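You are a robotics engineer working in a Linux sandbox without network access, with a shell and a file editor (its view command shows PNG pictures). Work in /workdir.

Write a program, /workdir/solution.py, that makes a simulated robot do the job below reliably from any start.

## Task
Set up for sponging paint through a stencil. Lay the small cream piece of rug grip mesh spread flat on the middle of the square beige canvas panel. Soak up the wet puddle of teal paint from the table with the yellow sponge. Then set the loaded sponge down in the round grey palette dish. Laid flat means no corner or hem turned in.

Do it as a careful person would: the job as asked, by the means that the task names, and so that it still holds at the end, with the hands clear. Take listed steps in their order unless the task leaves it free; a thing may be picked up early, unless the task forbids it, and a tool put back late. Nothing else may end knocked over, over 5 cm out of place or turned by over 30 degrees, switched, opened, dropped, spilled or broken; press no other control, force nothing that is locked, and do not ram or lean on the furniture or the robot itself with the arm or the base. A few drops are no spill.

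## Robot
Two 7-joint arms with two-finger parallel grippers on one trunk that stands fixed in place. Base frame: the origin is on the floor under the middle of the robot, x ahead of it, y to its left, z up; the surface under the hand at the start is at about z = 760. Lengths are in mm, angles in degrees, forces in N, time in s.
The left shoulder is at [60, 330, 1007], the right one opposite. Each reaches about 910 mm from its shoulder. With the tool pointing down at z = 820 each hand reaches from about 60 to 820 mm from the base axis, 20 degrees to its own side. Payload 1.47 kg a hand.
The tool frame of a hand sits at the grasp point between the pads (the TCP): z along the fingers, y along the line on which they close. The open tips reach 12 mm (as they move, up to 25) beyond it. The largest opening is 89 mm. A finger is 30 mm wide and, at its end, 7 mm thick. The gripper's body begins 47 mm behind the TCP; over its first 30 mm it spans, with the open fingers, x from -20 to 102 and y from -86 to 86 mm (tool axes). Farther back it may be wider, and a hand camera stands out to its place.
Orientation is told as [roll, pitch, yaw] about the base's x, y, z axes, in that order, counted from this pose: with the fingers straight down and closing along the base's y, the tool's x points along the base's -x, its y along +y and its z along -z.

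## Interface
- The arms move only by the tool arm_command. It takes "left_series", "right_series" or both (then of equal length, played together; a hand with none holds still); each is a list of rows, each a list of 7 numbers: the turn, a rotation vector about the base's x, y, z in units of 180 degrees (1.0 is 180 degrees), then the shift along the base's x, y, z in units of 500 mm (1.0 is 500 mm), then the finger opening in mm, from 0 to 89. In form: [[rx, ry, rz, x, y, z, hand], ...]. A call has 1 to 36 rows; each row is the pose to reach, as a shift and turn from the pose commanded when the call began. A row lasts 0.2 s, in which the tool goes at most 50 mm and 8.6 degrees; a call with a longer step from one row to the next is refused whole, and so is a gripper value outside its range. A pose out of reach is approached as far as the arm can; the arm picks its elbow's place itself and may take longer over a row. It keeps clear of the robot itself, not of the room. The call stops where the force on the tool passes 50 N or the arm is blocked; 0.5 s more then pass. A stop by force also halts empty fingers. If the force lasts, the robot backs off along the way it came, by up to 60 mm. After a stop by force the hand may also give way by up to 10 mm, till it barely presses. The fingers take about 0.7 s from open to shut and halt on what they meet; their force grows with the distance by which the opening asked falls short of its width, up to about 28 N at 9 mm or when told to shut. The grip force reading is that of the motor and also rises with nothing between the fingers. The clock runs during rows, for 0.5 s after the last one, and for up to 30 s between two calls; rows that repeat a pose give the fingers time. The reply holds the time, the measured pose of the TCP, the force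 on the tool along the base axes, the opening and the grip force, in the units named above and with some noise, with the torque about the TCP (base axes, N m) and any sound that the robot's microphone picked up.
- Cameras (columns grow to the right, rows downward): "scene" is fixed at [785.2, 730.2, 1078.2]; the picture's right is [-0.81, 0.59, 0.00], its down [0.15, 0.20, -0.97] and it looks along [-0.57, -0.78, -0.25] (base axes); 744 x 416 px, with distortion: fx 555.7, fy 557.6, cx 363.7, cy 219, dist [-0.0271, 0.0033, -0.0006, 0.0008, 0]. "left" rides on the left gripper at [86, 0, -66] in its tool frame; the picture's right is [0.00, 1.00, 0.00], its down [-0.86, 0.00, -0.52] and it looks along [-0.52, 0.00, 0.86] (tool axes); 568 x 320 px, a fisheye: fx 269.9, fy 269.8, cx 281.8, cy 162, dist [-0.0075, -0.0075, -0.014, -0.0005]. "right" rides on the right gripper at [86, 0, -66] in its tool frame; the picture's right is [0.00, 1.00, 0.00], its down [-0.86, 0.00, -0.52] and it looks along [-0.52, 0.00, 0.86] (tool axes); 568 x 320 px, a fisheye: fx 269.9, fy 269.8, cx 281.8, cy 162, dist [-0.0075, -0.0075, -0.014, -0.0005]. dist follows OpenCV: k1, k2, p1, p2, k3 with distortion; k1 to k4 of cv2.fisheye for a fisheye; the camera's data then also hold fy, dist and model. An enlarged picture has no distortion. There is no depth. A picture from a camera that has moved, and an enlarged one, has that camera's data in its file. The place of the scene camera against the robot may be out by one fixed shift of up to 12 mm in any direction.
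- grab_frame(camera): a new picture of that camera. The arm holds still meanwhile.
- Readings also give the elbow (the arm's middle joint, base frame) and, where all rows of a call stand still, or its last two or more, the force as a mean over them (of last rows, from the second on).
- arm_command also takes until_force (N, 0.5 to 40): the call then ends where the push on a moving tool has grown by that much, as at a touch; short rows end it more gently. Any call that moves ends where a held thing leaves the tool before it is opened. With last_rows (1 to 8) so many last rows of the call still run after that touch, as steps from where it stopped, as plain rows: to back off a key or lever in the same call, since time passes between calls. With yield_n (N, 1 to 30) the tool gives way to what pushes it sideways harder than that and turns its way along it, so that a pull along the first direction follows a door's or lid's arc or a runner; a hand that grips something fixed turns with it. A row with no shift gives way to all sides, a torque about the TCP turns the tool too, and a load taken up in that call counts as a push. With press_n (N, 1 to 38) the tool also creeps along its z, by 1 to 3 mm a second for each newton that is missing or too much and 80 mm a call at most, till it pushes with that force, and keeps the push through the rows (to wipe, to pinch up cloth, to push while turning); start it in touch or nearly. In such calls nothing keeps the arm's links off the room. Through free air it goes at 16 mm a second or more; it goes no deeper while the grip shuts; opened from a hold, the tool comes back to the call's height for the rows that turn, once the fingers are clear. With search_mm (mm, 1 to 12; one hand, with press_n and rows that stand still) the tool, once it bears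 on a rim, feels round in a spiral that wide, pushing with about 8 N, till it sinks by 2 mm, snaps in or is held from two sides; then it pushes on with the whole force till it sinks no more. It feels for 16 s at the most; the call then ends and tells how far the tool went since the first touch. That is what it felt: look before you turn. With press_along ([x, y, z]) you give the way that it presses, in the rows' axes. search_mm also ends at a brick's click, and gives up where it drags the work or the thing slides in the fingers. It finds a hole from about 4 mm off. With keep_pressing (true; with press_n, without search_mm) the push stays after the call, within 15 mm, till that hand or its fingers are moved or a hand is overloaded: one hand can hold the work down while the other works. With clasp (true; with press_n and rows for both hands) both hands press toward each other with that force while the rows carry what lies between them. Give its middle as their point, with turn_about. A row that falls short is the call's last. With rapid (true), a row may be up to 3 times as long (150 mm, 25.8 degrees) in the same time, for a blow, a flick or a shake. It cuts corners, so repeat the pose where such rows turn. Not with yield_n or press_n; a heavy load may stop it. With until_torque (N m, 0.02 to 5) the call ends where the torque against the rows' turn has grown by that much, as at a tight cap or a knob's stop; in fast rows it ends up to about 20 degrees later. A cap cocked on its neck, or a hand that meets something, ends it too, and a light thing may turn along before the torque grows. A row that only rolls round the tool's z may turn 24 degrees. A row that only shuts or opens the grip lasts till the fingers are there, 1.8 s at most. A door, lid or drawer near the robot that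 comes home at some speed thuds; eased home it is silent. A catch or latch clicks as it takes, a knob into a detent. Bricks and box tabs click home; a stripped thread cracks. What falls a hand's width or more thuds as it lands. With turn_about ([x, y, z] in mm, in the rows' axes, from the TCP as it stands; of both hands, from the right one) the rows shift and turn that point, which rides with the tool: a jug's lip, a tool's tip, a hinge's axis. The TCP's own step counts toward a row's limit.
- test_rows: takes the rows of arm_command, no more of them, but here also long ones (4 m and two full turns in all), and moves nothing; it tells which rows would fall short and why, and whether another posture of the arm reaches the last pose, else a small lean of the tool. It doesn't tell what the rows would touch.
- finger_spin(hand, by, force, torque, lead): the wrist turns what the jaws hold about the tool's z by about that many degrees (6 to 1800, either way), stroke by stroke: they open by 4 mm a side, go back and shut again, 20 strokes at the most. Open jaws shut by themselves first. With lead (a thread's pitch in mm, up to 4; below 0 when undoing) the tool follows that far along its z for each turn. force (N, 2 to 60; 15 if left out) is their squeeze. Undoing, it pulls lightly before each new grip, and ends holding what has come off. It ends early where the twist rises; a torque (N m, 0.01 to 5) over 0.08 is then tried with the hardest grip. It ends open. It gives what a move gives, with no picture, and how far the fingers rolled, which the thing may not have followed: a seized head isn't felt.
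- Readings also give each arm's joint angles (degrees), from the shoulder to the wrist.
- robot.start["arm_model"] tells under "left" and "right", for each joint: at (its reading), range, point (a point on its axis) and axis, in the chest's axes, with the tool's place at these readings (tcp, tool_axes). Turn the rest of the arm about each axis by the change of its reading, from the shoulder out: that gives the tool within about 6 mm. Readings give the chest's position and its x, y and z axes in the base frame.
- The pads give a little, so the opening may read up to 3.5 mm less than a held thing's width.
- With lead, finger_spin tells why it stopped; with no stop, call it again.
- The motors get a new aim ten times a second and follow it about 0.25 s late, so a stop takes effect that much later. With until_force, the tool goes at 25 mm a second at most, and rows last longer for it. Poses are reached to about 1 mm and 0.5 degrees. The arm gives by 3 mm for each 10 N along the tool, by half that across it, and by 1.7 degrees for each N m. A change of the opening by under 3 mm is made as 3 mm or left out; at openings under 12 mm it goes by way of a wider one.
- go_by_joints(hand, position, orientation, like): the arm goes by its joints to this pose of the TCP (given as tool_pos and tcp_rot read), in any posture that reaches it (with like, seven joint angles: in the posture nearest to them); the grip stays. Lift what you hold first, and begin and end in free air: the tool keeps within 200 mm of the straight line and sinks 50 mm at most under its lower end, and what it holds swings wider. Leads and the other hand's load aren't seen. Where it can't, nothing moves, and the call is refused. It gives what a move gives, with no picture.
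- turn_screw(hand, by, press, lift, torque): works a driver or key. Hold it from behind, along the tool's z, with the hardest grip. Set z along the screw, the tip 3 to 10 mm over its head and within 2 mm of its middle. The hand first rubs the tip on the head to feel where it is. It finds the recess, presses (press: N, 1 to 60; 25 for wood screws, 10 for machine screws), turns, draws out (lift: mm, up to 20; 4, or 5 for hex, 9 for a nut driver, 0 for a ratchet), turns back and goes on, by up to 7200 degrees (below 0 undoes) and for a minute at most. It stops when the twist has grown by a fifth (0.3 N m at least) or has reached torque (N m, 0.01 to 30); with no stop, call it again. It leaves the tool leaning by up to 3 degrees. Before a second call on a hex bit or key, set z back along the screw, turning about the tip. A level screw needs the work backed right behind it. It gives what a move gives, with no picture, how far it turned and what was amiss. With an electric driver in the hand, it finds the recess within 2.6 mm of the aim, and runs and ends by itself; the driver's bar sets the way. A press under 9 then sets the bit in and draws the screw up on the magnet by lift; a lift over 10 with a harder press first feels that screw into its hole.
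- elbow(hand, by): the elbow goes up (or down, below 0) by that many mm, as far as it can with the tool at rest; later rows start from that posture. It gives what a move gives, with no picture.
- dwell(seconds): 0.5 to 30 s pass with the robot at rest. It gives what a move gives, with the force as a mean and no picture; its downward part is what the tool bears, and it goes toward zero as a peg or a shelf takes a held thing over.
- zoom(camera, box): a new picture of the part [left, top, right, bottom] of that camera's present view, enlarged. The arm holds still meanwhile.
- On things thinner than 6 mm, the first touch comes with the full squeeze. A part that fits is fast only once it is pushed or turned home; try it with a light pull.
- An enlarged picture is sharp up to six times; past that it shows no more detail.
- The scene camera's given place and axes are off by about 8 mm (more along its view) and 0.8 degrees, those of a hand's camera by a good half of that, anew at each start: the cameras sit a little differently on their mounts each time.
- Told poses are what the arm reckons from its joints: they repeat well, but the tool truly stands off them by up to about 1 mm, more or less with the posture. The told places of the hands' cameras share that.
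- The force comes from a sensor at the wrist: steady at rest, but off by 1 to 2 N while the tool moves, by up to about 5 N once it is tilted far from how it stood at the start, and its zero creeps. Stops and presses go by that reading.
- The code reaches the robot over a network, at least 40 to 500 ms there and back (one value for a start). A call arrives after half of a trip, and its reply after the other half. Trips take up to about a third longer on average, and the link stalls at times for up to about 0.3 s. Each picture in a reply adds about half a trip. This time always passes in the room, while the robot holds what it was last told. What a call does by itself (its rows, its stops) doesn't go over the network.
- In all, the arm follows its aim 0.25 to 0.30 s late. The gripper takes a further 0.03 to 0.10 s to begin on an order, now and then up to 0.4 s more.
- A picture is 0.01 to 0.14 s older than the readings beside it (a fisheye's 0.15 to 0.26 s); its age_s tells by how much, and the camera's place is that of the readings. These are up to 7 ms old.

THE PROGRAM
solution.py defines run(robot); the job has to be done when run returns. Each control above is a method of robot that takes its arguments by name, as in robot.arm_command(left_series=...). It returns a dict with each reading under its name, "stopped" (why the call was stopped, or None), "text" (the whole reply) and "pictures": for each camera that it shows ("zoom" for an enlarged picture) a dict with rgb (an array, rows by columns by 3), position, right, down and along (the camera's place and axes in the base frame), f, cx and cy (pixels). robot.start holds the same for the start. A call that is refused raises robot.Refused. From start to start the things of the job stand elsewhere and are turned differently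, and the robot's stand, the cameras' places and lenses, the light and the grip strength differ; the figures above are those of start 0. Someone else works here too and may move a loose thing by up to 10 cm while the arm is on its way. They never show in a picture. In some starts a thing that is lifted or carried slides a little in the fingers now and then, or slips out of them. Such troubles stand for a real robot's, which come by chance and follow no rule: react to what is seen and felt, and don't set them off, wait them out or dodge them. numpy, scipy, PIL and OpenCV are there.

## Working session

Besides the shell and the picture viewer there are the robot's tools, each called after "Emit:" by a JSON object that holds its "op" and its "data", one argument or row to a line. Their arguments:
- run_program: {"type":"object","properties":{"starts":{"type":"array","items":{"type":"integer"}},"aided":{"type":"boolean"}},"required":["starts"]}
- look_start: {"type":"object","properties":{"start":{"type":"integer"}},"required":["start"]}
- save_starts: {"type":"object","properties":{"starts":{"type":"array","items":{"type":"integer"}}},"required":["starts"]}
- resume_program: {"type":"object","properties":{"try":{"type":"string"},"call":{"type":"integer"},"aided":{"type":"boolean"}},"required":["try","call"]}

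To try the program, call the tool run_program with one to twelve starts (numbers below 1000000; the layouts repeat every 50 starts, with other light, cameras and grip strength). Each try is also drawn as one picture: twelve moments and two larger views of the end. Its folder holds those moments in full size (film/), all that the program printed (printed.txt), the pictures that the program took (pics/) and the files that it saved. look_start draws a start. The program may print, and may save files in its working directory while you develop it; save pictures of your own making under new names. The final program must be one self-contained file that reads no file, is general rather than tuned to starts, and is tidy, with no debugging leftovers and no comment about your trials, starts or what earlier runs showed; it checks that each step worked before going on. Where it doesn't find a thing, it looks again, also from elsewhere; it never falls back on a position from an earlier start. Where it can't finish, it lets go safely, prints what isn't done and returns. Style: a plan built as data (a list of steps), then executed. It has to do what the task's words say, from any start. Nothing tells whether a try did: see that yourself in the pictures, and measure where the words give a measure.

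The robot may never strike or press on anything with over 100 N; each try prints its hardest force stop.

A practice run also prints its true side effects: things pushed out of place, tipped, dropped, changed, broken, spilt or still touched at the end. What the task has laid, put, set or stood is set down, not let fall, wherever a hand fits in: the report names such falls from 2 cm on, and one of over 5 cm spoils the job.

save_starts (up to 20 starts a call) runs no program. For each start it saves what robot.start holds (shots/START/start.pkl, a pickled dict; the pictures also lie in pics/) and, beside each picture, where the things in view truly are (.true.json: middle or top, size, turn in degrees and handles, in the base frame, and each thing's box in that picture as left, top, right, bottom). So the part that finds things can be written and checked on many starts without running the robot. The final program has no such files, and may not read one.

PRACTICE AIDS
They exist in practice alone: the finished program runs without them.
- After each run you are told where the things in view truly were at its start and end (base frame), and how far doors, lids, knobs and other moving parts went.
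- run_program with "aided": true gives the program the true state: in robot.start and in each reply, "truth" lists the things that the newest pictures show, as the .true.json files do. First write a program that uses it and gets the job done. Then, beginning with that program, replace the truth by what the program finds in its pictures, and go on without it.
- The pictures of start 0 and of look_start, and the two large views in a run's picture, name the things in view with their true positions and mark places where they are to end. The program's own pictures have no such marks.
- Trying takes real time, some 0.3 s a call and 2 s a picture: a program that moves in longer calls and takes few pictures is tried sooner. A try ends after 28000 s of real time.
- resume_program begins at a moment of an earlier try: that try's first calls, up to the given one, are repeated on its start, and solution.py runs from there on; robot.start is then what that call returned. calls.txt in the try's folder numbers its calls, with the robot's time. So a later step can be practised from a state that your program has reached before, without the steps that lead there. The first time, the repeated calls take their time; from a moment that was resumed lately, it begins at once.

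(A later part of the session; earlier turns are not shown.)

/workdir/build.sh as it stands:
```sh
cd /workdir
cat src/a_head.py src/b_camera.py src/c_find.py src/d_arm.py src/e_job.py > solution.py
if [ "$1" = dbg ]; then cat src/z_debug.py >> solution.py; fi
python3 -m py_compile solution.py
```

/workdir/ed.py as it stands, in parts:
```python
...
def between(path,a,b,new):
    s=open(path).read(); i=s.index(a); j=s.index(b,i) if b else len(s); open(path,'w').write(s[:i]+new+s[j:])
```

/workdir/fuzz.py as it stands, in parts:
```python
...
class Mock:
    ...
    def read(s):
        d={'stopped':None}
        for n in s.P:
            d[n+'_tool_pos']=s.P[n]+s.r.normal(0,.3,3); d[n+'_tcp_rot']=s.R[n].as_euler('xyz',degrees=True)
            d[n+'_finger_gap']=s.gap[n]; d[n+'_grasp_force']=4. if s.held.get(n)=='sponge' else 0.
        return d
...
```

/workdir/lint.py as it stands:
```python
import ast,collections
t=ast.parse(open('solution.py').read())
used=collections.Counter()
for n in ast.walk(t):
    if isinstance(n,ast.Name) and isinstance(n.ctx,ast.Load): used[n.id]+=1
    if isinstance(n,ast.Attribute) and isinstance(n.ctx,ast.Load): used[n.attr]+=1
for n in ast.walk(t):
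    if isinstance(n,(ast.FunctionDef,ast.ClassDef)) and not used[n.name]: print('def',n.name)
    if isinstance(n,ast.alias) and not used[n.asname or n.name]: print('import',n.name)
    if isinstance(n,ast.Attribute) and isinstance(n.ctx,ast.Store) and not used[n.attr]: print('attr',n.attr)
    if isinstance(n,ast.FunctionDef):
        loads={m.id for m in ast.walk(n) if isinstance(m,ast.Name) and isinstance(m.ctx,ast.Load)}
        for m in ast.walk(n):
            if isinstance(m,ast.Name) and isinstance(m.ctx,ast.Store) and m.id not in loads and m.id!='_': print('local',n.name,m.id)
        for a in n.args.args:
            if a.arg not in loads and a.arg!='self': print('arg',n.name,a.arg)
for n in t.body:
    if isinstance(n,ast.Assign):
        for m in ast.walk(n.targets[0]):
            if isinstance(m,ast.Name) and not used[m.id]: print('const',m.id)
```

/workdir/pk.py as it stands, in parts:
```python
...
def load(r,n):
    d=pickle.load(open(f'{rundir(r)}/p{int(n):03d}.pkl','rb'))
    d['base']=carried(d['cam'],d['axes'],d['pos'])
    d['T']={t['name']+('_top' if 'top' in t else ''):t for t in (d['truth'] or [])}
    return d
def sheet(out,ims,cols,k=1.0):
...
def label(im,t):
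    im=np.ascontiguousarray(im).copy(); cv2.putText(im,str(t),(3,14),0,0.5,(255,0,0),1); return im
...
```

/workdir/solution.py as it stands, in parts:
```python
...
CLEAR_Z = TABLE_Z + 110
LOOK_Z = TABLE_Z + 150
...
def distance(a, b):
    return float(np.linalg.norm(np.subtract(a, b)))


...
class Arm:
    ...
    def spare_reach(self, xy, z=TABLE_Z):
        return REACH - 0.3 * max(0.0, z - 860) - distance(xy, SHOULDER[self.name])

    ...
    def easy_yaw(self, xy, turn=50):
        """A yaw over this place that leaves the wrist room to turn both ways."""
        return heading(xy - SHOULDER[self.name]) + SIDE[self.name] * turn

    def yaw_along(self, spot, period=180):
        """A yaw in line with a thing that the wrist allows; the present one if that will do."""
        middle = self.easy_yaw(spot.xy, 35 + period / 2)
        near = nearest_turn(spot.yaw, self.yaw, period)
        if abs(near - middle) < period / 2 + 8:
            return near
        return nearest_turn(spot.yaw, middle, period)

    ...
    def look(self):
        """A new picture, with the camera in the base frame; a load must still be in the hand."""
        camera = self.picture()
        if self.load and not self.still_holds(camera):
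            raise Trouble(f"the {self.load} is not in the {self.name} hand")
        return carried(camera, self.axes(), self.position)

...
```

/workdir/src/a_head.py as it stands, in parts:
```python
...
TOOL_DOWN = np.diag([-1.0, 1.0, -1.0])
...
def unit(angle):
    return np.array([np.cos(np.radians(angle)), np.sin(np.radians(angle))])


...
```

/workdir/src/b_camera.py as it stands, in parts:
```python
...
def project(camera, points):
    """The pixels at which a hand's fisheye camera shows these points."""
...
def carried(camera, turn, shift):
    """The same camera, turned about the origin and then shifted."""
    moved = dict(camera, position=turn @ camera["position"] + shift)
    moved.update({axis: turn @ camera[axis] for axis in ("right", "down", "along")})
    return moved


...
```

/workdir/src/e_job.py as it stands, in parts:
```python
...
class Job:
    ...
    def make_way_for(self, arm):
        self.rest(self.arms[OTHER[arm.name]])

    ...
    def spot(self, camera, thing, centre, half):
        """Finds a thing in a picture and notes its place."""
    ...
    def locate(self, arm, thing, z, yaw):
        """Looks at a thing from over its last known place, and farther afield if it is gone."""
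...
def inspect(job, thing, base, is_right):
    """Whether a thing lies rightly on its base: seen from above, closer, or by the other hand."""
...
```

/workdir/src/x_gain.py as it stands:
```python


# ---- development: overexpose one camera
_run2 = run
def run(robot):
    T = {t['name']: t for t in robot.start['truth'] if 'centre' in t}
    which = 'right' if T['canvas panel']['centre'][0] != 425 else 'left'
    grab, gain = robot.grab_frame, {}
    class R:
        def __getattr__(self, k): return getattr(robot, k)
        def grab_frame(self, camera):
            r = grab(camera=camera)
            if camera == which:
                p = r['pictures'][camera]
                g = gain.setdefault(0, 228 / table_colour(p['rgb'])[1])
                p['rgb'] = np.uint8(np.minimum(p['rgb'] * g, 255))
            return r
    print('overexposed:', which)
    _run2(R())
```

Emit:
{"op": "run_program", "data": {
  "starts": [17,14,15,16,19,18],
  "aided": true
}}

```text
start 17: the program ran to its end; ended at 172 s after 116 calls; force stops 0; side effects: none; picture: runs/028_start17/film.png
truly, at the start (base frame, mm): rug grip mesh middle [395.0, 170.0, 761.0], its own corners [[372.0, 203.0, 761.0], [361.0, 148.0, 761.0], [422.0, 136.0, 761.0], [433.0, 191.0, 761.0]], 100% lying open; canvas face top [375.0, -310.0, 764.0], turned -90.0 degrees; sponge middle [345.0, -111.0, 774.0]; palette top [422.0, 439.0, 764.0], turned -3.0 degrees; canvas panel middle [375.0, -310.0, 762.0], turned -90.0 degrees; brayer roller middle [550.0, -315.0, 775.0], turned to 0.3 degrees (shut 0.0, open 360.0); brayer middle [545.0, -381.0, 771.0], turned 86.0 degrees; palette middle [422.0, 439.0, 769.0], turned -3.0 degrees; gear stamp middle [665.0, -305.0, 773.0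], turned -86.0 degrees; clock stamp middle [660.0, -380.0, 773.0], turned -97.0 degrees; journal page middle [699.0, 68.0, 761.0], its own corners [[570.0, 159.0, 761.0], [581.0, -23.0, 761.0], [823.0, -13.0, 761.0], [820.0, 169.0, 761.0]], 100% lying open; craft mat middle [703.0, 60.0, 760.0], its own corners [[500.0, 312.0, 760.0], [500.0, -192.0, 760.0], [906.0, -192.0, 760.0], [906.0, 312.0, 760.0]], 100% lying open; teal paint flip lid middle [822.0, -96.0, 855.0], turned to -0.0 degrees (shut 0.0, open 160.0); bottle cap middle [823.0, -95.0, 846.0], turned -23.0 degrees; sepia ink pad lid middle [774.0, -335.0, 776.0], turned to -0.0 degrees (shut 0.0, open 170.0)
truly, at the end (base frame, mm): rug grip mesh middle [374.0, -310.0, 765.0], its own corners [[403.0, -282.0, 765.0], [347.0, -280.0, 765.0], [345.0, -342.0, 765.0], [400.0, -345.0, 765.0]], 100% lying open; canvas face top [375.0, -310.0, 764.0], turned -90.0 degrees; sponge middle [423.0, 437.0, 778.0]; palette top [422.0, 439.0, 764.0], turned -3.0 degrees; palette middle [422.0, 439.0, 769.0], turned -3.0 degrees; canvas panel middle [375.0, -310.0, 762.0], turned -90.0 degrees; brayer middle [545.0, -381.0, 771.0], turned 86.0 degrees; narrow brush middle [609.0, 601.0, 766.0], turned 3.0 degrees; flat brush middle [614.0, 556.0, 766.0], turned -4.0 degrees; brayer roller middle [550.0, -315.0, 775.0], turned to 0.3 degrees (shut 0.0, open 360.0)
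truly, parts that move: brayer roller turns from 0 (shut) to 360 (open) degrees: 0.3 at the start, 0.3 to 0.3 on the way, 0.3 at the end; teal paint flip lid turns from 0 (shut) to 160 (open) degrees: -0 at the start, -0 to -0 on the way, -0 at the end; sepia ink pad lid turns from 0 (shut) to 170 (open) degrees: -0 at the start, -0 to -0 on the way, -0 at the end; white paint flip lid turns from 0 (shut) to 160 (open) degrees: -0 at the start, -0 to -0 on the way, -0 at the end
overexposed: right

start 14: the program crashed; ended at 401 s after 217 calls; force stops 0; side effects: none; picture: runs/028_start14/film.png
truly, at the start (base frame, mm): rug grip mesh middle [495.0, 120.0, 761.0], its own corners [[472.0, 153.0, 761.0], [461.0, 98.0, 761.0], [522.0, 86.0, 761.0], [533.0, 141.0, 761.0]], 100% lying open; canvas face top [475.0, -360.0, 764.0], turned -90.0 degrees; sponge middle [442.0, -178.0, 774.0]; palette top [558.0, 387.0, 764.0], turned -180.0 degrees; palette middle [558.0, 387.0, 769.0], turned -180.0 degrees; canvas panel middle [475.0, -360.0, 762.0], turned -90.0 degrees
truly, at the end (base frame, mm): rug grip mesh middle [477.0, -358.0, 765.0], its own corners [[508.0, -332.0, 765.0], [452.0, -327.0, 765.0], [447.0, -389.0, 765.0], [502.0, -394.0, 765.0]], 100% lying open; canvas face top [475.0, -360.0, 764.0], turned -90.0 degrees; sponge middle [558.0, 385.0, 778.0]; palette top [558.0, 387.0, 764.0], turned -180.0 degrees; canvas panel middle [475.0, -360.0, 762.0], turned -90.0 degrees; palette middle [558.0, 387.0, 769.0], turned -180.0 degrees; brayer middle [645.0, -431.0, 771.0], turned 86.0 degrees
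truly, parts that move: brayer roller turns from 0 (shut) to 360 (open) degrees: 0.3 at the start, 0.3 to 0.3 on the way, 0.3 at the end; white paint flip lid turns from 0 (shut) to 160 (open) degrees: -0 at the start, -0 to -0 on the way, -0 at the end; sepia ink pad lid turns from 0 (shut) to 170 (open) degrees: -0 at the start, -0 to -0 on the way, -0 at the end
overexposed: right
setback: see that the mesh has stayed in place: the check failed
setback: pick up the mesh: nowhere to be seen: mesh
setback: pick up the mesh: nowhere to be seen: mesh
Traceback (most recent call last):
  File "solution.py", line 1114, in run
    _run2(R())
    ~~~~~^^^^^
  File "solution.py", line 1095, in run
    _run(robot)
    ~~~~^^^^^^^
  File "solution.py", line 1029, in run
    step.do(job)
    ~~~~~~~^^^^^
  File "solution.py", line 809, in pick_up_mesh
    job.take("mesh", ["canvas"], pinch_mesh, release_mesh)
    ~~~~~~~~^^^^^^^^^^^^^^^^^^^^^^^^^^^^^^^^^^^^^^^^^^^^^^
  File "solution.py", line 771, in take
    spot = self.approach(arm, thing)
  File "solution.py", line 706, in approach
    self.make_way_for(guide)
    ~~~~~~~~~~~~~~~~~^^^^^^^
  File "solution.py", line 620, in make_way_for
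    self.rest(self.arms[OTHER[arm.name]])
    ~~~~~~~~~^^^^^^^^^^^^^^^^^^^^^^^^^^^^
  File "solution.py", line 617, in rest
    arm.travel(xy, REST[2], arm.easy_yaw(xy), slack=30)
    ~~~~~~~~~~^^^^^^^^^^^^^^^^^^^^^^^^^^^^^^^^^^^^^^^^^
  File "solution.py", line 529, in travel
    self.move(self.within_reach(xy, z), z, yaw, pitch, None if self.load else OPEN,
    ~~~~~~~~~^^^^^^^^^^^^^^^^^^^^^^^^^^^^^^^^^^^^^^^^^^^^^^^^^^^^^^^^^^^^^^^^^^^^^^
  File "solution.py", line 518, in move
    stopped = self.play(rows + rows[-1:] * (2 if slack < 3 else 0))
  File "solution.py", line 1062, in play
    if self.readings['time_s'] > 400: raise RuntimeError('dev time cap')
                                      ^^^^^^^^^^^^^^^^^^^^^^^^^^^^^^^^^^
RuntimeError: dev time cap

start 15: the program ran to its end; ended at 209 s after 124 calls; force stops 0; side effects: none; picture: runs/028_start15/film.png
truly, at the start (base frame, mm): rug grip mesh middle [495.0, 220.0, 761.0], its own corners [[472.0, 253.0, 761.0], [461.0, 198.0, 761.0], [522.0, 186.0, 761.0], [534.0, 241.0, 761.0]], 100% lying open; canvas face top [475.0, -260.0, 764.0], turned -90.0 degrees; sponge middle [507.0, -149.0, 774.0]; palette top [446.0, 575.0, 764.0], turned -132.0 degrees; canvas panel middle [475.0, -260.0, 762.0], turned -90.0 degrees; brayer roller middle [650.0, -265.0, 775.0], turned to 0.3 degrees (shut 0.0, open 360.0); brayer middle [645.0, -331.0, 771.0], turned 86.0 degrees; gear stamp middle [765.0, -255.0, 773.0], turned -86.0 degrees
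truly, at the end (base frame, mm): rug grip mesh middle [477.0, -258.0, 765.0], its own corners [[503.0, -227.0, 765.0], [447.0, -231.0, 765.0], [452.0, -293.0, 765.0], [507.0, -289.0, 765.0]], 100% lying open; canvas face top [475.0, -260.0, 764.0], turned -90.0 degrees; sponge middle [448.0, 575.0, 778.0]; palette top [446.0, 575.0, 764.0], turned -132.0 degrees; palette middle [446.0, 575.0, 769.0], turned -132.0 degrees; canvas panel middle [475.0, -260.0, 762.0], turned -90.0 degrees
truly, parts that move: brayer roller turns from 0 (shut) to 360 (open) degrees: 0.3 at the start, 0.3 to 0.3 on the way, 0.3 at the end; white paint flip lid turns from 0 (shut) to 160 (open) degrees: -0 at the start, -0 to -0 on the way, -0 at the end; teal paint flip lid turns from 0 (shut) to 160 (open) degrees: -0 at the start, -0 to -0 on the way, -0 at the end; sepia ink pad lid turns from 0 (shut) to 170 (open) degrees: -0 at the start, -0 to -0 on the way, -0 at the end
overexposed: right

start 16: the program ran to its end; ended at 236 s after 119 calls; force stops 0; side effects: none; picture: runs/028_start16/film.png
truly, at the start (base frame, mm): rug grip mesh middle [445.0, 120.0, 761.0], its own corners [[422.0, 153.0, 761.0], [411.0, 98.0, 761.0], [472.0, 86.0, 761.0], [483.0, 141.0, 761.0]], 100% lying open; canvas face top [425.0, -360.0, 764.0], turned -90.0 degrees; sponge middle [313.0, -339.0, 774.0]; palette top [349.0, 288.0, 764.0], turned 159.0 degrees; canvas panel middle [425.0, -360.0, 762.0], turned -90.0 degrees; brayer roller middle [600.0, -365.0, 775.0], turned to 0.3 degrees (shut 0.0, open 360.0); brayer middle [595.0, -431.0, 771.0], turned 86.0 degrees; gear stamp middle [715.0, -355.0, 773.0], turned -86.0 degrees; palette middle [349.0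, 288.0, 769.0], turned 159.0 degrees; clock stamp middle [710.0, -430.0, 773.0], turned -97.0 degrees; sepia ink pad lid middle [824.0, -385.0, 776.0], turned to -0.0 degrees (shut 0.0, open 170.0); sepia ink pad middle [827.0, -385.0, 767.0], turned -90.0 degrees
truly, at the end (base frame, mm): rug grip mesh middle [427.0, -360.0, 765.0], its own corners [[454.0, -330.0, 765.0], [398.0, -332.0, 765.0], [400.0, -394.0, 765.0], [456.0, -392.0, 765.0]], 100% lying open; canvas face top [425.0, -360.0, 764.0], turned -90.0 degrees; sponge middle [349.0, 288.0, 778.0]; palette top [349.0, 288.0, 764.0], turned 159.0 degrees; canvas panel middle [425.0, -360.0, 762.0], turned -90.0 degrees; palette middle [349.0, 288.0, 769.0], turned 159.0 degrees; brayer middle [595.0, -431.0, 771.0], turned 86.0 degrees; brayer roller middle [600.0, -365.0, 775.0], turned to 0.3 degrees (shut 0.0, open 360.0)
truly, parts that move: brayer roller turns from 0 (shut) to 360 (open) degrees: 0.3 at the start, 0.3 to 0.3 on the way, 0.3 at the end; sepia ink pad lid turns from 0 (shut) to 170 (open) degrees: -0 at the start, -0 to -0 on the way, -0 at the end; teal paint flip lid turns from 0 (shut) to 160 (open) degrees: -0 at the start, -0 to -0 on the way, -0 at the end
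overexposed: left

start 19: the program ran to its end; ended at 152 s after 89 calls; force stops 0; side effects: none; picture: runs/028_start19/film.png
truly, at the start (base frame, mm): rug grip mesh middle [445.0, 170.0, 761.0], its own corners [[422.0, 203.0, 761.0], [411.0, 148.0, 761.0], [472.0, 136.0, 761.0], [483.0, 191.0, 761.0]], 100% lying open; canvas face top [425.0, -310.0, 764.0], turned -90.0 degrees; sponge middle [340.0, 85.0, 774.0]; palette top [378.0, 548.0, 764.0], turned -158.0 degrees; canvas panel middle [425.0, -310.0, 762.0], turned -90.0 degrees; brayer roller middle [600.0, -315.0, 775.0], turned to 0.3 degrees (shut 0.0, open 360.0); brayer middle [595.0, -381.0, 771.0], turned 86.0 degrees; gear stamp middle [715.0, -305.0, 773.0], turned -86.0 degrees; palette middle [378.0, 548.0, 769.0], turned -158.0 degrees; clock stamp middle [710.0, -380.0, 773.0], turned -97.0 degrees; craft mat middle [753.0, 60.0, 760.0], its own corners [[550.0, 312.0, 760.0], [550.0, -192.0, 760.0], [956.0, -192.0, 760.0], [956.0, 312.0, 760.0]], 100% lying open; journal page middle [749.0, 68.0, 761.0], its own corners [[620.0, 159.0, 761.0], [631.0, -23.0, 761.0], [873.0, -13.0, 761.0], [870.0, 169.0, 761.0]], 100% lying open
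truly, at the end (base frame, mm): rug grip mesh middle [426.0, -308.0, 765.0], its own corners [[457.0, -282.0, 765.0], [402.0, -276.0, 765.0], [395.0, -338.0, 765.0], [450.0, -344.0, 765.0]], 100% lying open; canvas face top [425.0, -310.0, 764.0], turned -90.0 degrees; sponge middle [377.0, 544.0, 778.0]; palette top [378.0, 548.0, 764.0], turned -158.0 degrees; palette middle [378.0, 548.0, 769.0], turned -158.0 degrees; canvas panel middle [425.0, -310.0, 762.0], turned -90.0 degrees; brayer middle [595.0, -381.0, 771.0], turned 86.0 degrees
truly, parts that move: brayer roller turns from 0 (shut) to 360 (open) degrees: 0.3 at the start, 0.3 to 0.3 on the way, 0.3 at the end; white paint flip lid turns from 0 (shut) to 160 (open) degrees: -0 at the start, -0 to -0 on the way, -0 at the end; teal paint flip lid turns from 0 (shut) to 160 (open) degrees: -0 at the start, -0 to -0 on the way, -0 at the end; sepia ink pad lid turns from 0 (shut) to 170 (open) degrees: -0 at the start, -0 to -0 on the way, -0 at the end
overexposed: left

start 18: the program ran to its end; ended at 131 s after 86 calls; force stops 0; side effects: none; picture: runs/028_start18/film.png
truly, at the start (base frame, mm): rug grip mesh middle [445.0, 170.0, 761.0], its own corners [[422.0, 203.0, 761.0], [411.0, 148.0, 761.0], [472.0, 136.0, 761.0], [483.0, 191.0, 761.0]], 100% lying open; canvas face top [425.0, -310.0, 764.0], turned -90.0 degrees; sponge middle [449.0, -167.0, 774.0]; palette top [442.0, 375.0, 764.0], turned -14.0 degrees; canvas panel middle [425.0, -310.0, 762.0], turned -90.0 degrees; brayer roller middle [600.0, -315.0, 775.0], turned to 0.3 degrees (shut 0.0, open 360.0); palette middle [442.0, 375.0, 769.0], turned -14.0 degrees; brayer middle [595.0,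 -381.0, 771.0], turned 86.0 degrees; gear stamp middle [715.0, -305.0, 773.0], turned -86.0 degrees; journal page middle [749.0, 68.0, 761.0], its own corners [[620.0, 159.0, 761.0], [631.0, -23.0, 761.0], [873.0, -13.0, 761.0], [870.0, 169.0, 761.0]], 100% lying open; craft mat middle [753.0, 60.0, 760.0], its own corners [[550.0, 312.0, 760.0], [550.0, -192.0, 760.0], [956.0, -192.0, 760.0], [956.0, 312.0, 760.0]], 100% lying open; clock stamp middle [710.0, -380.0, 773.0], turned -97.0 degrees
truly, at the end (base frame, mm): rug grip mesh middle [426.0, -306.0, 765.0], its own corners [[449.0, -274.0, 765.0], [394.0, -282.0, 765.0], [402.0, -343.0, 765.0], [458.0, -336.0, 765.0]], 100% lying open; canvas face top [425.0, -310.0, 764.0], turned -90.0 degrees; sponge middle [443.0, 376.0, 778.0]; palette top [442.0, 375.0, 764.0], turned -14.0 degrees; palette middle [442.0, 375.0, 769.0], turned -14.0 degrees; canvas panel middle [425.0, -310.0, 762.0], turned -90.0 degrees; brayer middle [595.0, -381.0, 771.0], turned 86.0 degrees
truly, parts that move: brayer roller turns from 0 (shut) to 360 (open) degrees: 0.3 at the start, 0.3 to 0.3 on the way, 0.3 at the end; white paint flip lid turns from 0 (shut) to 160 (open) degrees: -0 at the start, -0 to -0 on the way, -0 at the end; teal paint flip lid turns from 0 (shut) to 160 (open) degrees: -0 at the start, -0 to -0 on the way, -0 at the end; sepia ink pad lid turns from 0 (shut) to 170 (open) degrees: -0 at the start, -0 to -0 on the way, -0 at the end
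overexposed: left
```

```bash
cd /workdir && L=runs/028_start14/log.txt; (awk '/done: pick up the mesh/{f=1} /done: lay the mesh/{f=0} f' $L | tail -22; echo ......; awk '/done: set the sponge/{f=1} /setback: pick/{f=0} f' $L | head -48) | grep -v "HOLDS" | sed 's/ F\[.*//' | cut -c1-110; for s in 15 17; do echo $s; grep "SPOT mesh\|PIC" runs/028_start$s/log.txt | grep -B1 "SPOT mesh" | grep -v '^--' | sed 's/err.*//; s/SPOT mesh//; s/  */ /g' | tr '\n' ' '; echo; done
```

```text
   SPOT canvas ([476.0, -357.6], 1.0, '') err [1.  2.4] top None
   45.6 r n3  [475.9, -357.9, 836.5] [-0.4, 0.0, -89.3]
   47.5 r n6  [476.1, -358.4, 807.1] [0.1, -0.1, -89.4]
   49.4 r n5  [476.1, -358.4, 807.1] [0.1, -0.1, -89.4]
   51.0 r n4  [476.2, -358.4, 853.3] [0.1, 0.3, -89.4]
   51.9 r n1  [475.9, -357.5, 870.5] [-0.1, -0.4, -89.4]
   53.4 r n1  [476.1, -358.8, 910.1] [0.2, 0.3, -88.7]
   PIC 7 right 
   SPOT canvas ([476.0, -357.6], 1.0, '') err [1.  2.4] top None
   PIC 8 right 
   SPOT mesh None 
   55.5 r n1  [476.3, -357.1, 869.1] [-0.4, 0.0, -89.2]
   PIC 9 right 
   SPOT canvas ([476.0, -357.6], 1.0, '') err [1.  2.4] top None
   PIC 10 right 
   SPOT mesh None 
   59.1 r n8  [319.4, -539.9, 1060.2] [0.3, -0.1, -88.8]
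   64.6 l n20  [418.5, -261.4, 911.8] [-0.1, 0.0, 1.2]
   PIC 11 left 
   SPOT canvas ([473.0, -359.6], 1.0, '') err [-2.   0.4] top None
   PIC 12 left 
   SPOT mesh ([476.0, -358.6], 265.0, 0.8299999833106995) err [-1.  -0.6] top 765.0
......
done: set the sponge down in the dish
   172.7 l n8  [320.6, 540.2, 1060.6] [-0.2, -0.1, 88.8]
   174.8 r n7  [472.5, -359.8, 909.8] [-0.1, 0.1, -89.2]
   PIC 25 right 
   SPOT canvas ([476.0, -356.6], -1.0, '') err [1.  3.4] top None
   PIC 26 right 
   SPOT mesh None 
   177.0 r n1  [476.7, -356.8, 870.1] [0.0, 0.2, -90.8]
   PIC 27 right 
   SPOT canvas ([476.0, -357.6], -1.0, '') err [1.  2.4] top None
   PIC 28 right 
   SPOT mesh None 
   180.5 r n8  [319.5, -539.7, 1060.3] [0.1, -0.3, -89.0]
   185.4 l n20  [417.7, -261.1, 908.0] [0.3, 0.3, -1.0]
   PIC 29 left 
   SPOT canvas ([475.0, -361.6], -1.0, '') err [ 0.  -1.6] top None
   PIC 30 left 
   SPOT mesh ([475.5, -358.1], 265.0, 0.0) err [-1.5 -0.1] top 765.0
   188.1 l n1  [422.2, -273.5, 869.4] [0.1, 0.2, -0.9]
   PIC 31 left 
   SPOT canvas ([475.0, -362.6], -1.0, '') err [ 0.  -2.6] top None
   PIC 32 left 
   SPOT mesh ([474.5, -358.1], 265.0, 0.0) err [-2.5 -0.1] top 765.0
setback: see that the mesh has stayed in place: the check failed
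   194.8 l n21  [320.3, 539.3, 1062.6] [0.1, -0.3, 88.8]
   196.9 r n7  [475.1, -358.3, 910.1] [-0.3, -0.3, -94.9]
   PIC 33 right 
   SPOT mesh None 
   199.2 r n4  [474.6, -357.7, 970.8] [0.1, 25.5, -94.9]
   PIC 34 right 
   SPOT mesh None 
   203.4 r n13  [374.2, -230.3, 1084.5] [0.1, 8.9, -2.3]
   PIC 35 right 
   206.9 l n12  [376.0, 229.4, 1084.9] [-0.1, 9.1, 2.7]
   PIC 36 left 
   SPOT mesh None 
   SPOT mesh None 
   211.1 l n5  [398.9, 421.1, 1059.7] [0.0, 15.0, 34.9]
   PIC 37 left 
   213.1 r n5  [400.2, -420.9, 1060.1] [0.0, 15.0, -34.9]
   PIC 38 right 
   SPOT mesh None 
   SPOT mesh ([476.5, -363.0], 266.0, 0.5600000023841858) err [-0.5 -5. ] top 765.0
   218.4 l n8  [319.5, 540.5, 1060.1] [-0.1, 0.1, 88.8]
   221.0 r n9  [476.3, -362.9, 909.8] [0.2, 0.0, -94.2]
   PIC 39 right 
   SPOT mesh None 
   223.3 r n4  [476.9, -362.0, 970.1] [0.0, 25.0, -94.1]
15
 PIC 2 left   ([494.0, 219.5], 348.0, 0.3799999952316284)   ([487.0, 219.4], 348.0, 0.8399999737739563)   PIC 3 left   ([500.5, 218.9], 349.0, 0.8500000238418579)   PIC 4 left   ([500.5, 217.9], 348.0, 0.800000011920929)   PIC 5 left   ([498.5, 218.4], 348.0, 0.7200000286102295)   PIC 9 right   None   PIC 11 right   None   PIC 13 left   ([474.0, -257.5], 274.0, 0.8600000143051147)   PIC 29 right   None   PIC 31 right   ([486.0, -257.5], 93.0, 0.10000000149011612)   PIC 33 left   ([475.0, -258.0], 274.0, 0.8199999928474426)  
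17
 PIC 2 left   ([392.0, 165.5], 349.0, 0.7599999904632568)   ([389.5, 171.6], 349.0, 0.8700000047683716)   PIC 3 left   ([397.5, 171.1], 349.0, 0.8299999833106995)   PIC 4 left   ([397.5, 171.6], 349.0, 0.7900000214576721)   PIC 5 left   ([396.5, 171.6], 349.0, 0.6899999976158142)   PIC 9 right   None   PIC 11 right   ([372.5, -309.0], 88.0, 0.05999999865889549)   PIC 13 left   ([372.0, -309.0], 268.0, 0.800000011920929)   PIC 27 right   ([363.5, -309.0], 88.0, -0.18000000715255737)   PIC 29 right   ([372.5, -309.0], 268.0, -0.07000000029802322)   PIC 31 left   ([374.5, -310.0], 268.0, 0.800000011920929)  
```

```bash
cd /workdir && cat > h8.py <<'E'
exec(open('pk.py').read().split("if __name__")[0])
ims=[]
for n in (12,30,32):
    d=pickle.load(open(f'runs/028_start14/p{n:03d}.pkl','rb')); c=carried(d['cam'],d['axes'],d['pos'])
    im=c['rgb'].copy(); im[~c['clear']]=im[~c['clear']]//2+np.uint8([100,0,0]); ims.append(label(im,n))
sheet('v/t.png',ims,3,.8)
E
python3 h8.py
```

```text
(no output)
```

View /workdir/v/t.png

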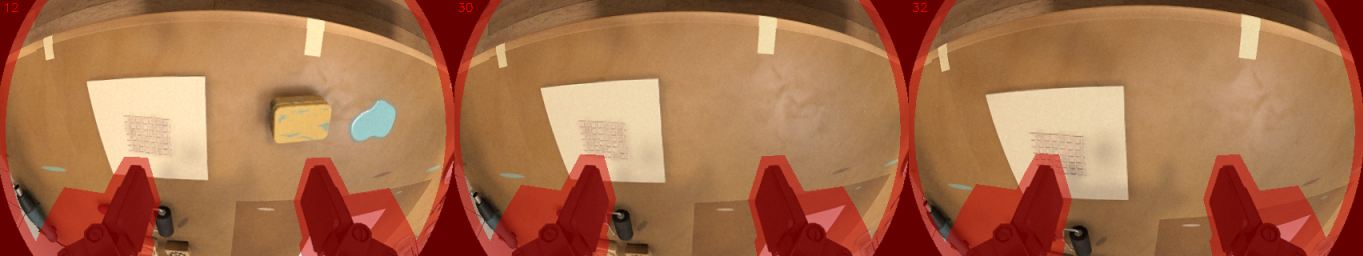

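```bash
cd /workdir && python3 - <<'E'
from ed import *
between('src/e_job.py','def inspect','def mesh_is_laid','''def inspect(job, thing, base, is_right):
    """Whether a thing lies rightly on its base: seen from above, closer, or by the other hand.

    A hand that does not reach the place turns its camera toward it.
    """
    arms = sorted(job.arms.values(), key=lambda arm: -arm.spare_reach(job.places[base].xy))
    for arm, z in product(arms, (LOOK_Z, CLEAR_Z)):
        job.make_way_for(arm)
        under = job.places[base]
        reaches = arm.spare_reach(under.xy) > 0
        yaw = arm.yaw_along(under, 90) if reaches else arm.easy_yaw(under.xy, 140)
        under = job.locate(arm, base, z, yaw)
        upper = job.spot(arm.look(), thing, under.xy, 140)
        if upper and is_right(upper, distance(upper.xy, under.xy)):
            return True
    return False


''')
E
python3 fuzz.py 300 | cut -c1-160; sh build.sh dbg; cat src/x_gain.py >> solution.py; sed -i "s/which = 'right' if .*/which = 'right'/" solution.py
```

```text
rough 0 ok 291 of 300
  9 ('paint', 'sponge off', 'said not done') [65, 73, 79, 87] [] [('mesh', 54), ('the check failed', 9)]
rough 1 ok 290 of 300
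  9 ('paint', 'sponge off', 'said not done') [38, 40, 50, 147] ['slip mesh', 'moved dish', 'moved dish'] [('mesh', 54), ('the check failed', 8), ('the mesh is n
  1 ('paint', 'mesh off', 'sponge off', 'said not done') [0] ['slip mesh'] [('the mesh does not stay in view', 5), ('the mesh is not in the right hand', 1), ('m
```

Emit:
{"op": "run_program", "data": {
  "starts": [14,21],
  "aided": true
}}

```text
start 14: the program crashed; ended at 404 s after 190 calls; force stops 0; side effects: none; picture: runs/029_start14/film.png
truly, at the start (base frame, mm): rug grip mesh middle [495.0, 120.0, 761.0], its own corners [[472.0, 153.0, 761.0], [461.0, 98.0, 761.0], [522.0, 86.0, 761.0], [533.0, 141.0, 761.0]], 100% lying open; canvas face top [475.0, -360.0, 764.0], turned -90.0 degrees; sponge middle [442.0, -178.0, 774.0]; palette top [558.0, 387.0, 764.0], turned -180.0 degrees; palette middle [558.0, 387.0, 769.0], turned -180.0 degrees; canvas panel middle [475.0, -360.0, 762.0], turned -90.0 degrees
truly, at the end (base frame, mm): rug grip mesh middle [477.0, -356.0, 765.0], its own corners [[495.0, -320.0, 765.0], [442.0, -337.0, 765.0], [460.0, -396.0, 765.0], [513.0, -380.0, 765.0]], 100% lying open; canvas face top [475.0, -360.0, 764.0], turned -90.0 degrees; sponge middle [442.0, -178.0, 774.0]; palette top [558.0, 387.0, 764.0], turned -180.0 degrees; canvas panel middle [475.0, -360.0, 762.0], turned -90.0 degrees; palette middle [558.0, 387.0, 769.0], turned -180.0 degrees; brayer middle [645.0, -431.0, 771.0], turned 86.0 degrees
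truly, parts that move: brayer roller turns from 0 (shut) to 360 (open) degrees: 0.3 at the start, 0.3 to 0.3 on the way, 0.3 at the end; white paint flip lid turns from 0 (shut) to 160 (open) degrees: -0 at the start, -0 to -0 on the way, -0 at the end; sepia ink pad lid turns from 0 (shut) to 170 (open) degrees: -0 at the start, -0 to -0 on the way, -0 at the end
overexposed: right
setback: lay the mesh flat on the middle of the canvas: the check failed
setback: pick up the mesh: nowhere to be seen: mesh
setback: pick up the mesh: nowhere to be seen: mesh
setback: pick up the mesh: nowhere to be seen: mesh
Traceback (most recent call last):
  File "solution.py", line 1120, in run
    _run2(R())
    ~~~~~^^^^^
  File "solution.py", line 1101, in run
    _run(robot)
    ~~~~^^^^^^^
  File "solution.py", line 1035, in run
    step.do(job)
    ~~~~~~~^^^^^
  File "solution.py", line 809, in pick_up_mesh
    job.take("mesh", ["canvas"], pinch_mesh, release_mesh)
    ~~~~~~~~^^^^^^^^^^^^^^^^^^^^^^^^^^^^^^^^^^^^^^^^^^^^^^
  File "solution.py", line 771, in take
    spot = self.approach(arm, thing)
  File "solution.py", line 709, in approach
    spot = self.settle_over(guide, thing, z, guide.yaw_along)
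  File "solution.py", line 692, in settle_over
    spot = self.locate(arm, thing, z, yaw)
  File "solution.py", line 683, in locate
    self.search([thing])
    ~~~~~~~~~~~^^^^^^^^^
  File "solution.py", line 660, in search
    cameras = self.overview(*lookout)
  File "solution.py", line 650, in overview
    self.make_way_for(arm)
    ~~~~~~~~~~~~~~~~~^^^^^
  File "solution.py", line 620, in make_way_for
    self.rest(self.arms[OTHER[arm.name]])
    ~~~~~~~~~^^^^^^^^^^^^^^^^^^^^^^^^^^^^
  File "solution.py", line 617, in rest
    arm.travel(xy, REST[2], arm.easy_yaw(xy), slack=30)
    ~~~~~~~~~~^^^^^^^^^^^^^^^^^^^^^^^^^^^^^^^^^^^^^^^^^
  File "solution.py", line 529, in travel
    self.move(self.within_reach(xy, z), z, yaw, pitch, None if self.load else OPEN,
    ~~~~~~~~~^^^^^^^^^^^^^^^^^^^^^^^^^^^^^^^^^^^^^^^^^^^^^^^^^^^^^^^^^^^^^^^^^^^^^^
  File "solution.py", line 518, in move
    stopped = self.play(rows + rows[-1:] * (2 if slack < 3 else 0))
  File "solution.py", line 1068, in play
    if self.readings['time_s'] > 400: raise RuntimeError('dev time cap')
                                      ^^^^^^^^^^^^^^^^^^^^^^^^^^^^^^^^^^
RuntimeError: dev time cap

start 21: the program ran to its end; ended at 239 s after 110 calls; force stops 0; side effects: none; picture: runs/029_start21/film.png
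truly, at the start (base frame, mm): rug grip mesh middle [445.0, 120.0, 761.0], its own corners [[422.0, 153.0, 761.0], [411.0, 98.0, 761.0], [472.0, 86.0, 761.0], [483.0, 141.0, 761.0]], 100% lying open; canvas face top [425.0, -360.0, 764.0], turned -90.0 degrees; sponge middle [352.0, -203.0, 774.0]; palette top [372.0, 316.0, 764.0], turned -9.0 degrees; canvas panel middle [425.0, -360.0, 762.0], turned -90.0 degrees; brayer roller middle [600.0, -365.0, 775.0], turned to 0.3 degrees (shut 0.0, open 360.0); brayer middle [595.0, -431.0, 771.0], turned 86.0 degrees; palette middle [372.0, 316.0, 769.0], turned -9.0 degrees; gear stamp middle [715.0, -355.0, 773.0], turned -86.0 degrees
truly, at the end (base frame, mm): rug grip mesh middle [430.0, -359.0, 765.0], its own corners [[458.0, -331.0, 765.0], [403.0, -330.0, 765.0], [401.0, -392.0, 765.0], [456.0, -394.0, 765.0]], 100% lying open; canvas face top [425.0, -360.0, 764.0], turned -90.0 degrees; sponge middle [372.0, 314.0, 778.0]; palette top [372.0, 316.0, 764.0], turned -9.0 degrees; canvas panel middle [425.0, -360.0, 762.0], turned -90.0 degrees; palette middle [372.0, 316.0, 769.0], turned -9.0 degrees; brayer middle [595.0, -431.0, 771.0], turned 86.0 degrees; brayer roller middle [600.0, -365.0, 775.0], turned to 0.3 degrees (shut 0.0, open 360.0)
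truly, parts that move: brayer roller turns from 0 (shut) to 360 (open) degrees: 0.3 at the start, 0.3 to 0.3 on the way, 0.3 at the end; sepia ink pad lid turns from 0 (shut) to 170 (open) degrees: -0 at the start, -0 to -0 on the way, -0 at the end
overexposed: right
```

```bash
cd /workdir && for s in 14 21; do echo $s; awk '/done: pick up the mesh/{f=1} /setback|done: lay/{f=0} f' runs/029_start$s/log.txt | grep -v "HOLDS" | sed 's/ F\[.*//' | cut -c1-110 | tail -12; done; grep "SPOT mesh" runs/029_start21/log.txt | tail -4; sed -i 's/for n in (12,30,32)/for n in (12,14,8)/; s/028_start14/029_start14/; s/3,.8)/3,1.1)/' h8.py; python3 h8.py
```

```text
14
   SPOT mesh None 
   61.2 r n8  [320.5, -538.6, 1060.2] [-0.3, 0.1, -89.1]
   66.1 l n20  [417.6, -261.9, 908.9] [0.2, -0.1, 81.1]
   PIC 11 left 
   SPOT canvas ([477.0, -361.7], 1.0, '') err [ 2.  -1.7] top None
   PIC 12 left 
   SPOT mesh ([477.0, -357.2], 287.0, 0.0) err [ 0.  -1.2] top 765.0
   69.5 l n1  [423.7, -273.6, 873.3] [0.1, 0.1, 81.1]
   PIC 13 left 
   SPOT canvas ([476.0, -359.7], -1.0, '') err [1.  0.3] top None
   PIC 14 left 
   SPOT mesh ([477.5, -357.2], 287.0, 0.11999999731779099) err [ 0.5 -1.2] top 765.0
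21
   PIC 6 right mesh [424.0, -362.0, 808.0] top 822.0 low [800.0, 797.0, 790.0, 800.0]
   SPOT canvas ([423.0, -358.8], -1.0, '') err [-2.   1.2] top None
   55.1 r n3  [422.9, -359.4, 836.8] [0.0, -0.1, -91.0]
   57.4 r n6  [422.8, -359.4, 806.4] [0.0, -0.1, -91.0]
   60.0 r n5  [422.8, -359.5, 806.5] [0.0, -0.1, -91.0]
   61.8 r n4  [423.2, -359.2, 853.0] [0.0, 0.2, -90.9]
   63.2 r n1  [423.2, -360.1, 870.6] [0.0, 0.2, -91.0]
   65.1 r n1  [422.8, -358.5, 909.3] [-0.2, -0.3, -90.9]
   PIC 7 right 
   SPOT canvas ([423.0, -358.8], -1.0, '') err [-2.   1.2] top None
   PIC 8 right 
   SPOT mesh ([427.5, -358.8], 268.0, 0.6700000166893005) err [-2.5  0.2] top 765.0
   SPOT mesh ([427.5, -358.8], 268.0, 0.6700000166893005) err [-2.5  0.2] top 765.0
   SPOT mesh ([427.0, -375.8], -1.0, -0.18000000715255737) err [ -3.  -16.8] top 765.0
   SPOT mesh ([437.0, -358.3], 88.0, 0.550000011920929) err [7.  0.7] top 765.0
   SPOT mesh ([432.0, -358.8], 268.0, 0.7300000190734863) err [2.  0.2] top 765.0
```

View /workdir/v/t.png

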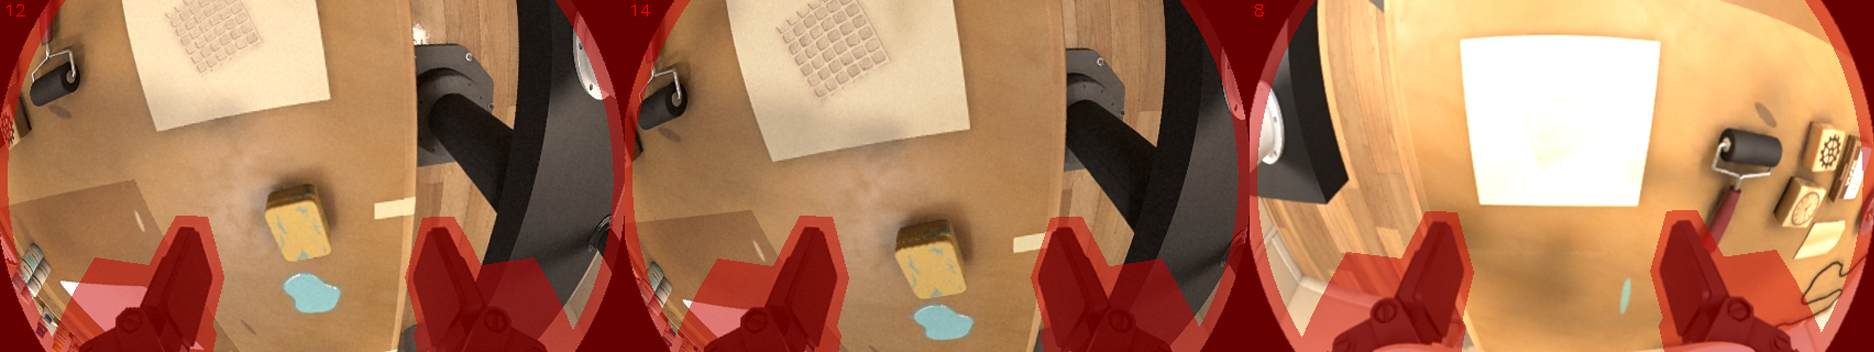

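```bash
cd /workdir && python3 - <<'E'
exec(open('pk.py').read().split("if __name__")[0])
d=pickle.load(open('runs/029_start14/p012.pkl','rb')); c=d['cam']
ring=np.array([unit(a) for a in range(0,360,10)])*47
dist=ndimage.distance_transform_edt(np.pad(c['clear'],1))[1:-1,1:-1]
for z in (LOOK_Z,CLEAR_Z):
  print('z',z,' least margin in px for shortfalls 20,60,100,140,180')
  for turn in range(70,141,10):
    row=[]
    for off in (20,60,100,140,180):
        cam=carried(c,TOOL_DOWN,np.array([0,0,z]))
        px=project(cam,np.c_[unit(-turn)*off+ring,np.full(36,765.)]).round().astype(int)
        ok=(px>=0).all(1)&(px[:,0]<568)&(px[:,1]<320)
        row.append(int(dist[px[:,1],px[:,0]].min()) if ok.all() else 0)
    print(turn,row)
E
```

```text
z 910.0  least margin in px for shortfalls 20,60,100,140,180
70 [55, 25, 5, 0, 0]
80 [56, 30, 17, 12, 18]
90 [59, 38, 30, 31, 43]
100 [61, 46, 46, 51, 49]
110 [60, 45, 33, 25, 19]
120 [56, 33, 14, 0, 0]
130 [52, 23, 0, 0, 0]
140 [49, 13, 0, 0, 0]
z 870.0  least margin in px for shortfalls 20,60,100,140,180
70 [33, 0, 0, 0, 0]
80 [34, 3, 0, 0, 17]
90 [36, 11, 7, 14, 41]
100 [37, 20, 23, 37, 31]
110 [41, 30, 38, 29, 18]
120 [43, 37, 15, 0, 0]
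130 [48, 24, 0, 0, 0]
140 [51, 12, 0, 0, 0]
```

```bash
cd /workdir && sed -i 's/arm.easy_yaw(under.xy, 140)/arm.easy_yaw(under.xy, 100)/; s/A hand that does not reach the place turns its camera toward it./A hand that does not reach the place turns so that it sees it beside its fingers./' src/e_job.py && sh build.sh dbg; cat src/x_gain.py >> solution.py; sed -i "s/which = 'right' if .*/which = 'right'/" solution.py; awk 'length>100' src/[a-e]*.py
```

```text
(no output)
```

Emit:
{"op": "run_program", "data": {
  "starts": [14,23],
  "aided": true
}}

```text
start 14: the program ran to its end; ended at 195 s after 114 calls; force stops 0; side effects: none; picture: runs/030_start14/film.png
truly, at the start (base frame, mm): rug grip mesh middle [495.0, 120.0, 761.0], its own corners [[472.0, 153.0, 761.0], [461.0, 98.0, 761.0], [522.0, 86.0, 761.0], [533.0, 141.0, 761.0]], 100% lying open; canvas face top [475.0, -360.0, 764.0], turned -90.0 degrees; sponge middle [442.0, -178.0, 774.0]; palette top [558.0, 387.0, 764.0], turned -180.0 degrees; palette middle [558.0, 387.0, 769.0], turned -180.0 degrees; canvas panel middle [475.0, -360.0, 762.0], turned -90.0 degrees
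truly, at the end (base frame, mm): rug grip mesh middle [476.0, -358.0, 765.0], its own corners [[507.0, -332.0, 765.0], [452.0, -327.0, 765.0], [445.0, -388.0, 765.0], [501.0, -394.0, 765.0]], 100% lying open; canvas face top [475.0, -360.0, 764.0], turned -90.0 degrees; sponge middle [558.0, 384.0, 778.0]; palette top [558.0, 387.0, 764.0], turned -180.0 degrees; canvas panel middle [475.0, -360.0, 762.0], turned -90.0 degrees; palette middle [558.0, 387.0, 769.0], turned -180.0 degrees; brayer middle [645.0, -431.0, 771.0], turned 86.0 degrees
truly, parts that move: brayer roller turns from 0 (shut) to 360 (open) degrees: 0.3 at the start, 0.3 to 0.3 on the way, 0.3 at the end; white paint flip lid turns from 0 (shut) to 160 (open) degrees: -0 at the start, -0 to -0 on the way, -0 at the end; sepia ink pad lid turns from 0 (shut) to 170 (open) degrees: -0 at the start, -0 to -0 on the way, -0 at the end
overexposed: right

start 23: the program ran to its end; ended at 205 s after 114 calls; force stops 0; side effects: none; picture: runs/030_start23/film.png
truly, at the start (base frame, mm): rug grip mesh middle [445.0, 120.0, 761.0], its own corners [[422.0, 153.0, 761.0], [411.0, 98.0, 761.0], [472.0, 86.0, 761.0], [483.0, 141.0, 761.0]], 100% lying open; canvas face top [425.0, -360.0, 764.0], turned -90.0 degrees; sponge middle [386.0, -179.0, 774.0]; palette top [423.0, 491.0, 764.0], turned -117.0 degrees; canvas panel middle [425.0, -360.0, 762.0], turned -90.0 degrees; brayer roller middle [600.0, -365.0, 775.0], turned to 0.3 degrees (shut 0.0, open 360.0); brayer middle [595.0, -431.0, 771.0], turned 86.0 degrees; gear stamp middle [715.0, -355.0, 773.0], turned -86.0 degrees; clock stamp middle [710.0, -430.0, 773.0], turned -97.0 degrees
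truly, at the end (base frame, mm): rug grip mesh middle [425.0, -361.0, 765.0], its own corners [[452.0, -331.0, 765.0], [396.0, -333.0, 765.0], [399.0, -395.0, 765.0], [455.0, -393.0, 765.0]], 100% lying open; canvas face top [425.0, -360.0, 764.0], turned -90.0 degrees; sponge middle [424.0, 491.0, 778.0]; palette top [423.0, 491.0, 764.0], turned -117.0 degrees; palette middle [423.0, 491.0, 769.0], turned -117.0 degrees; canvas panel middle [425.0, -360.0, 762.0], turned -90.0 degrees; brayer middle [595.0, -431.0, 771.0], turned 86.0 degrees; brayer roller middle [600.0, -365.0, 775.0], turned to 0.3 degrees (shut 0.0, open 360.0)
truly, parts that move: brayer roller turns from 0 (shut) to 360 (open) degrees: 0.3 at the start, 0.3 to 0.3 on the way, 0.3 at the end; white paint flip lid turns from 0 (shut) to 160 (open) degrees: -0 at the start, -0 to -0 on the way, -0 at the end; teal paint flip lid turns from 0 (shut) to 160 (open) degrees: -0 at the start, -0 to -0 on the way, -0 at the end; sepia ink pad lid turns from 0 (shut) to 170 (open) degrees: -0 at the start, -0 to -0 on the way, -0 at the end
overexposed: right
```

```bash
cd /workdir && sh build.sh && python3 lint.py; awk 'length>100' solution.py; wc -l solution.py; md5sum solution.py; cp solution.py final_candidate2.py; grep -n "pickle\|truth\|open(" solution.py
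```

```text
def __init__
def __init__
def __init__
1052 solution.py
1149ac133d8639de5667eff07087efd4  solution.py
```

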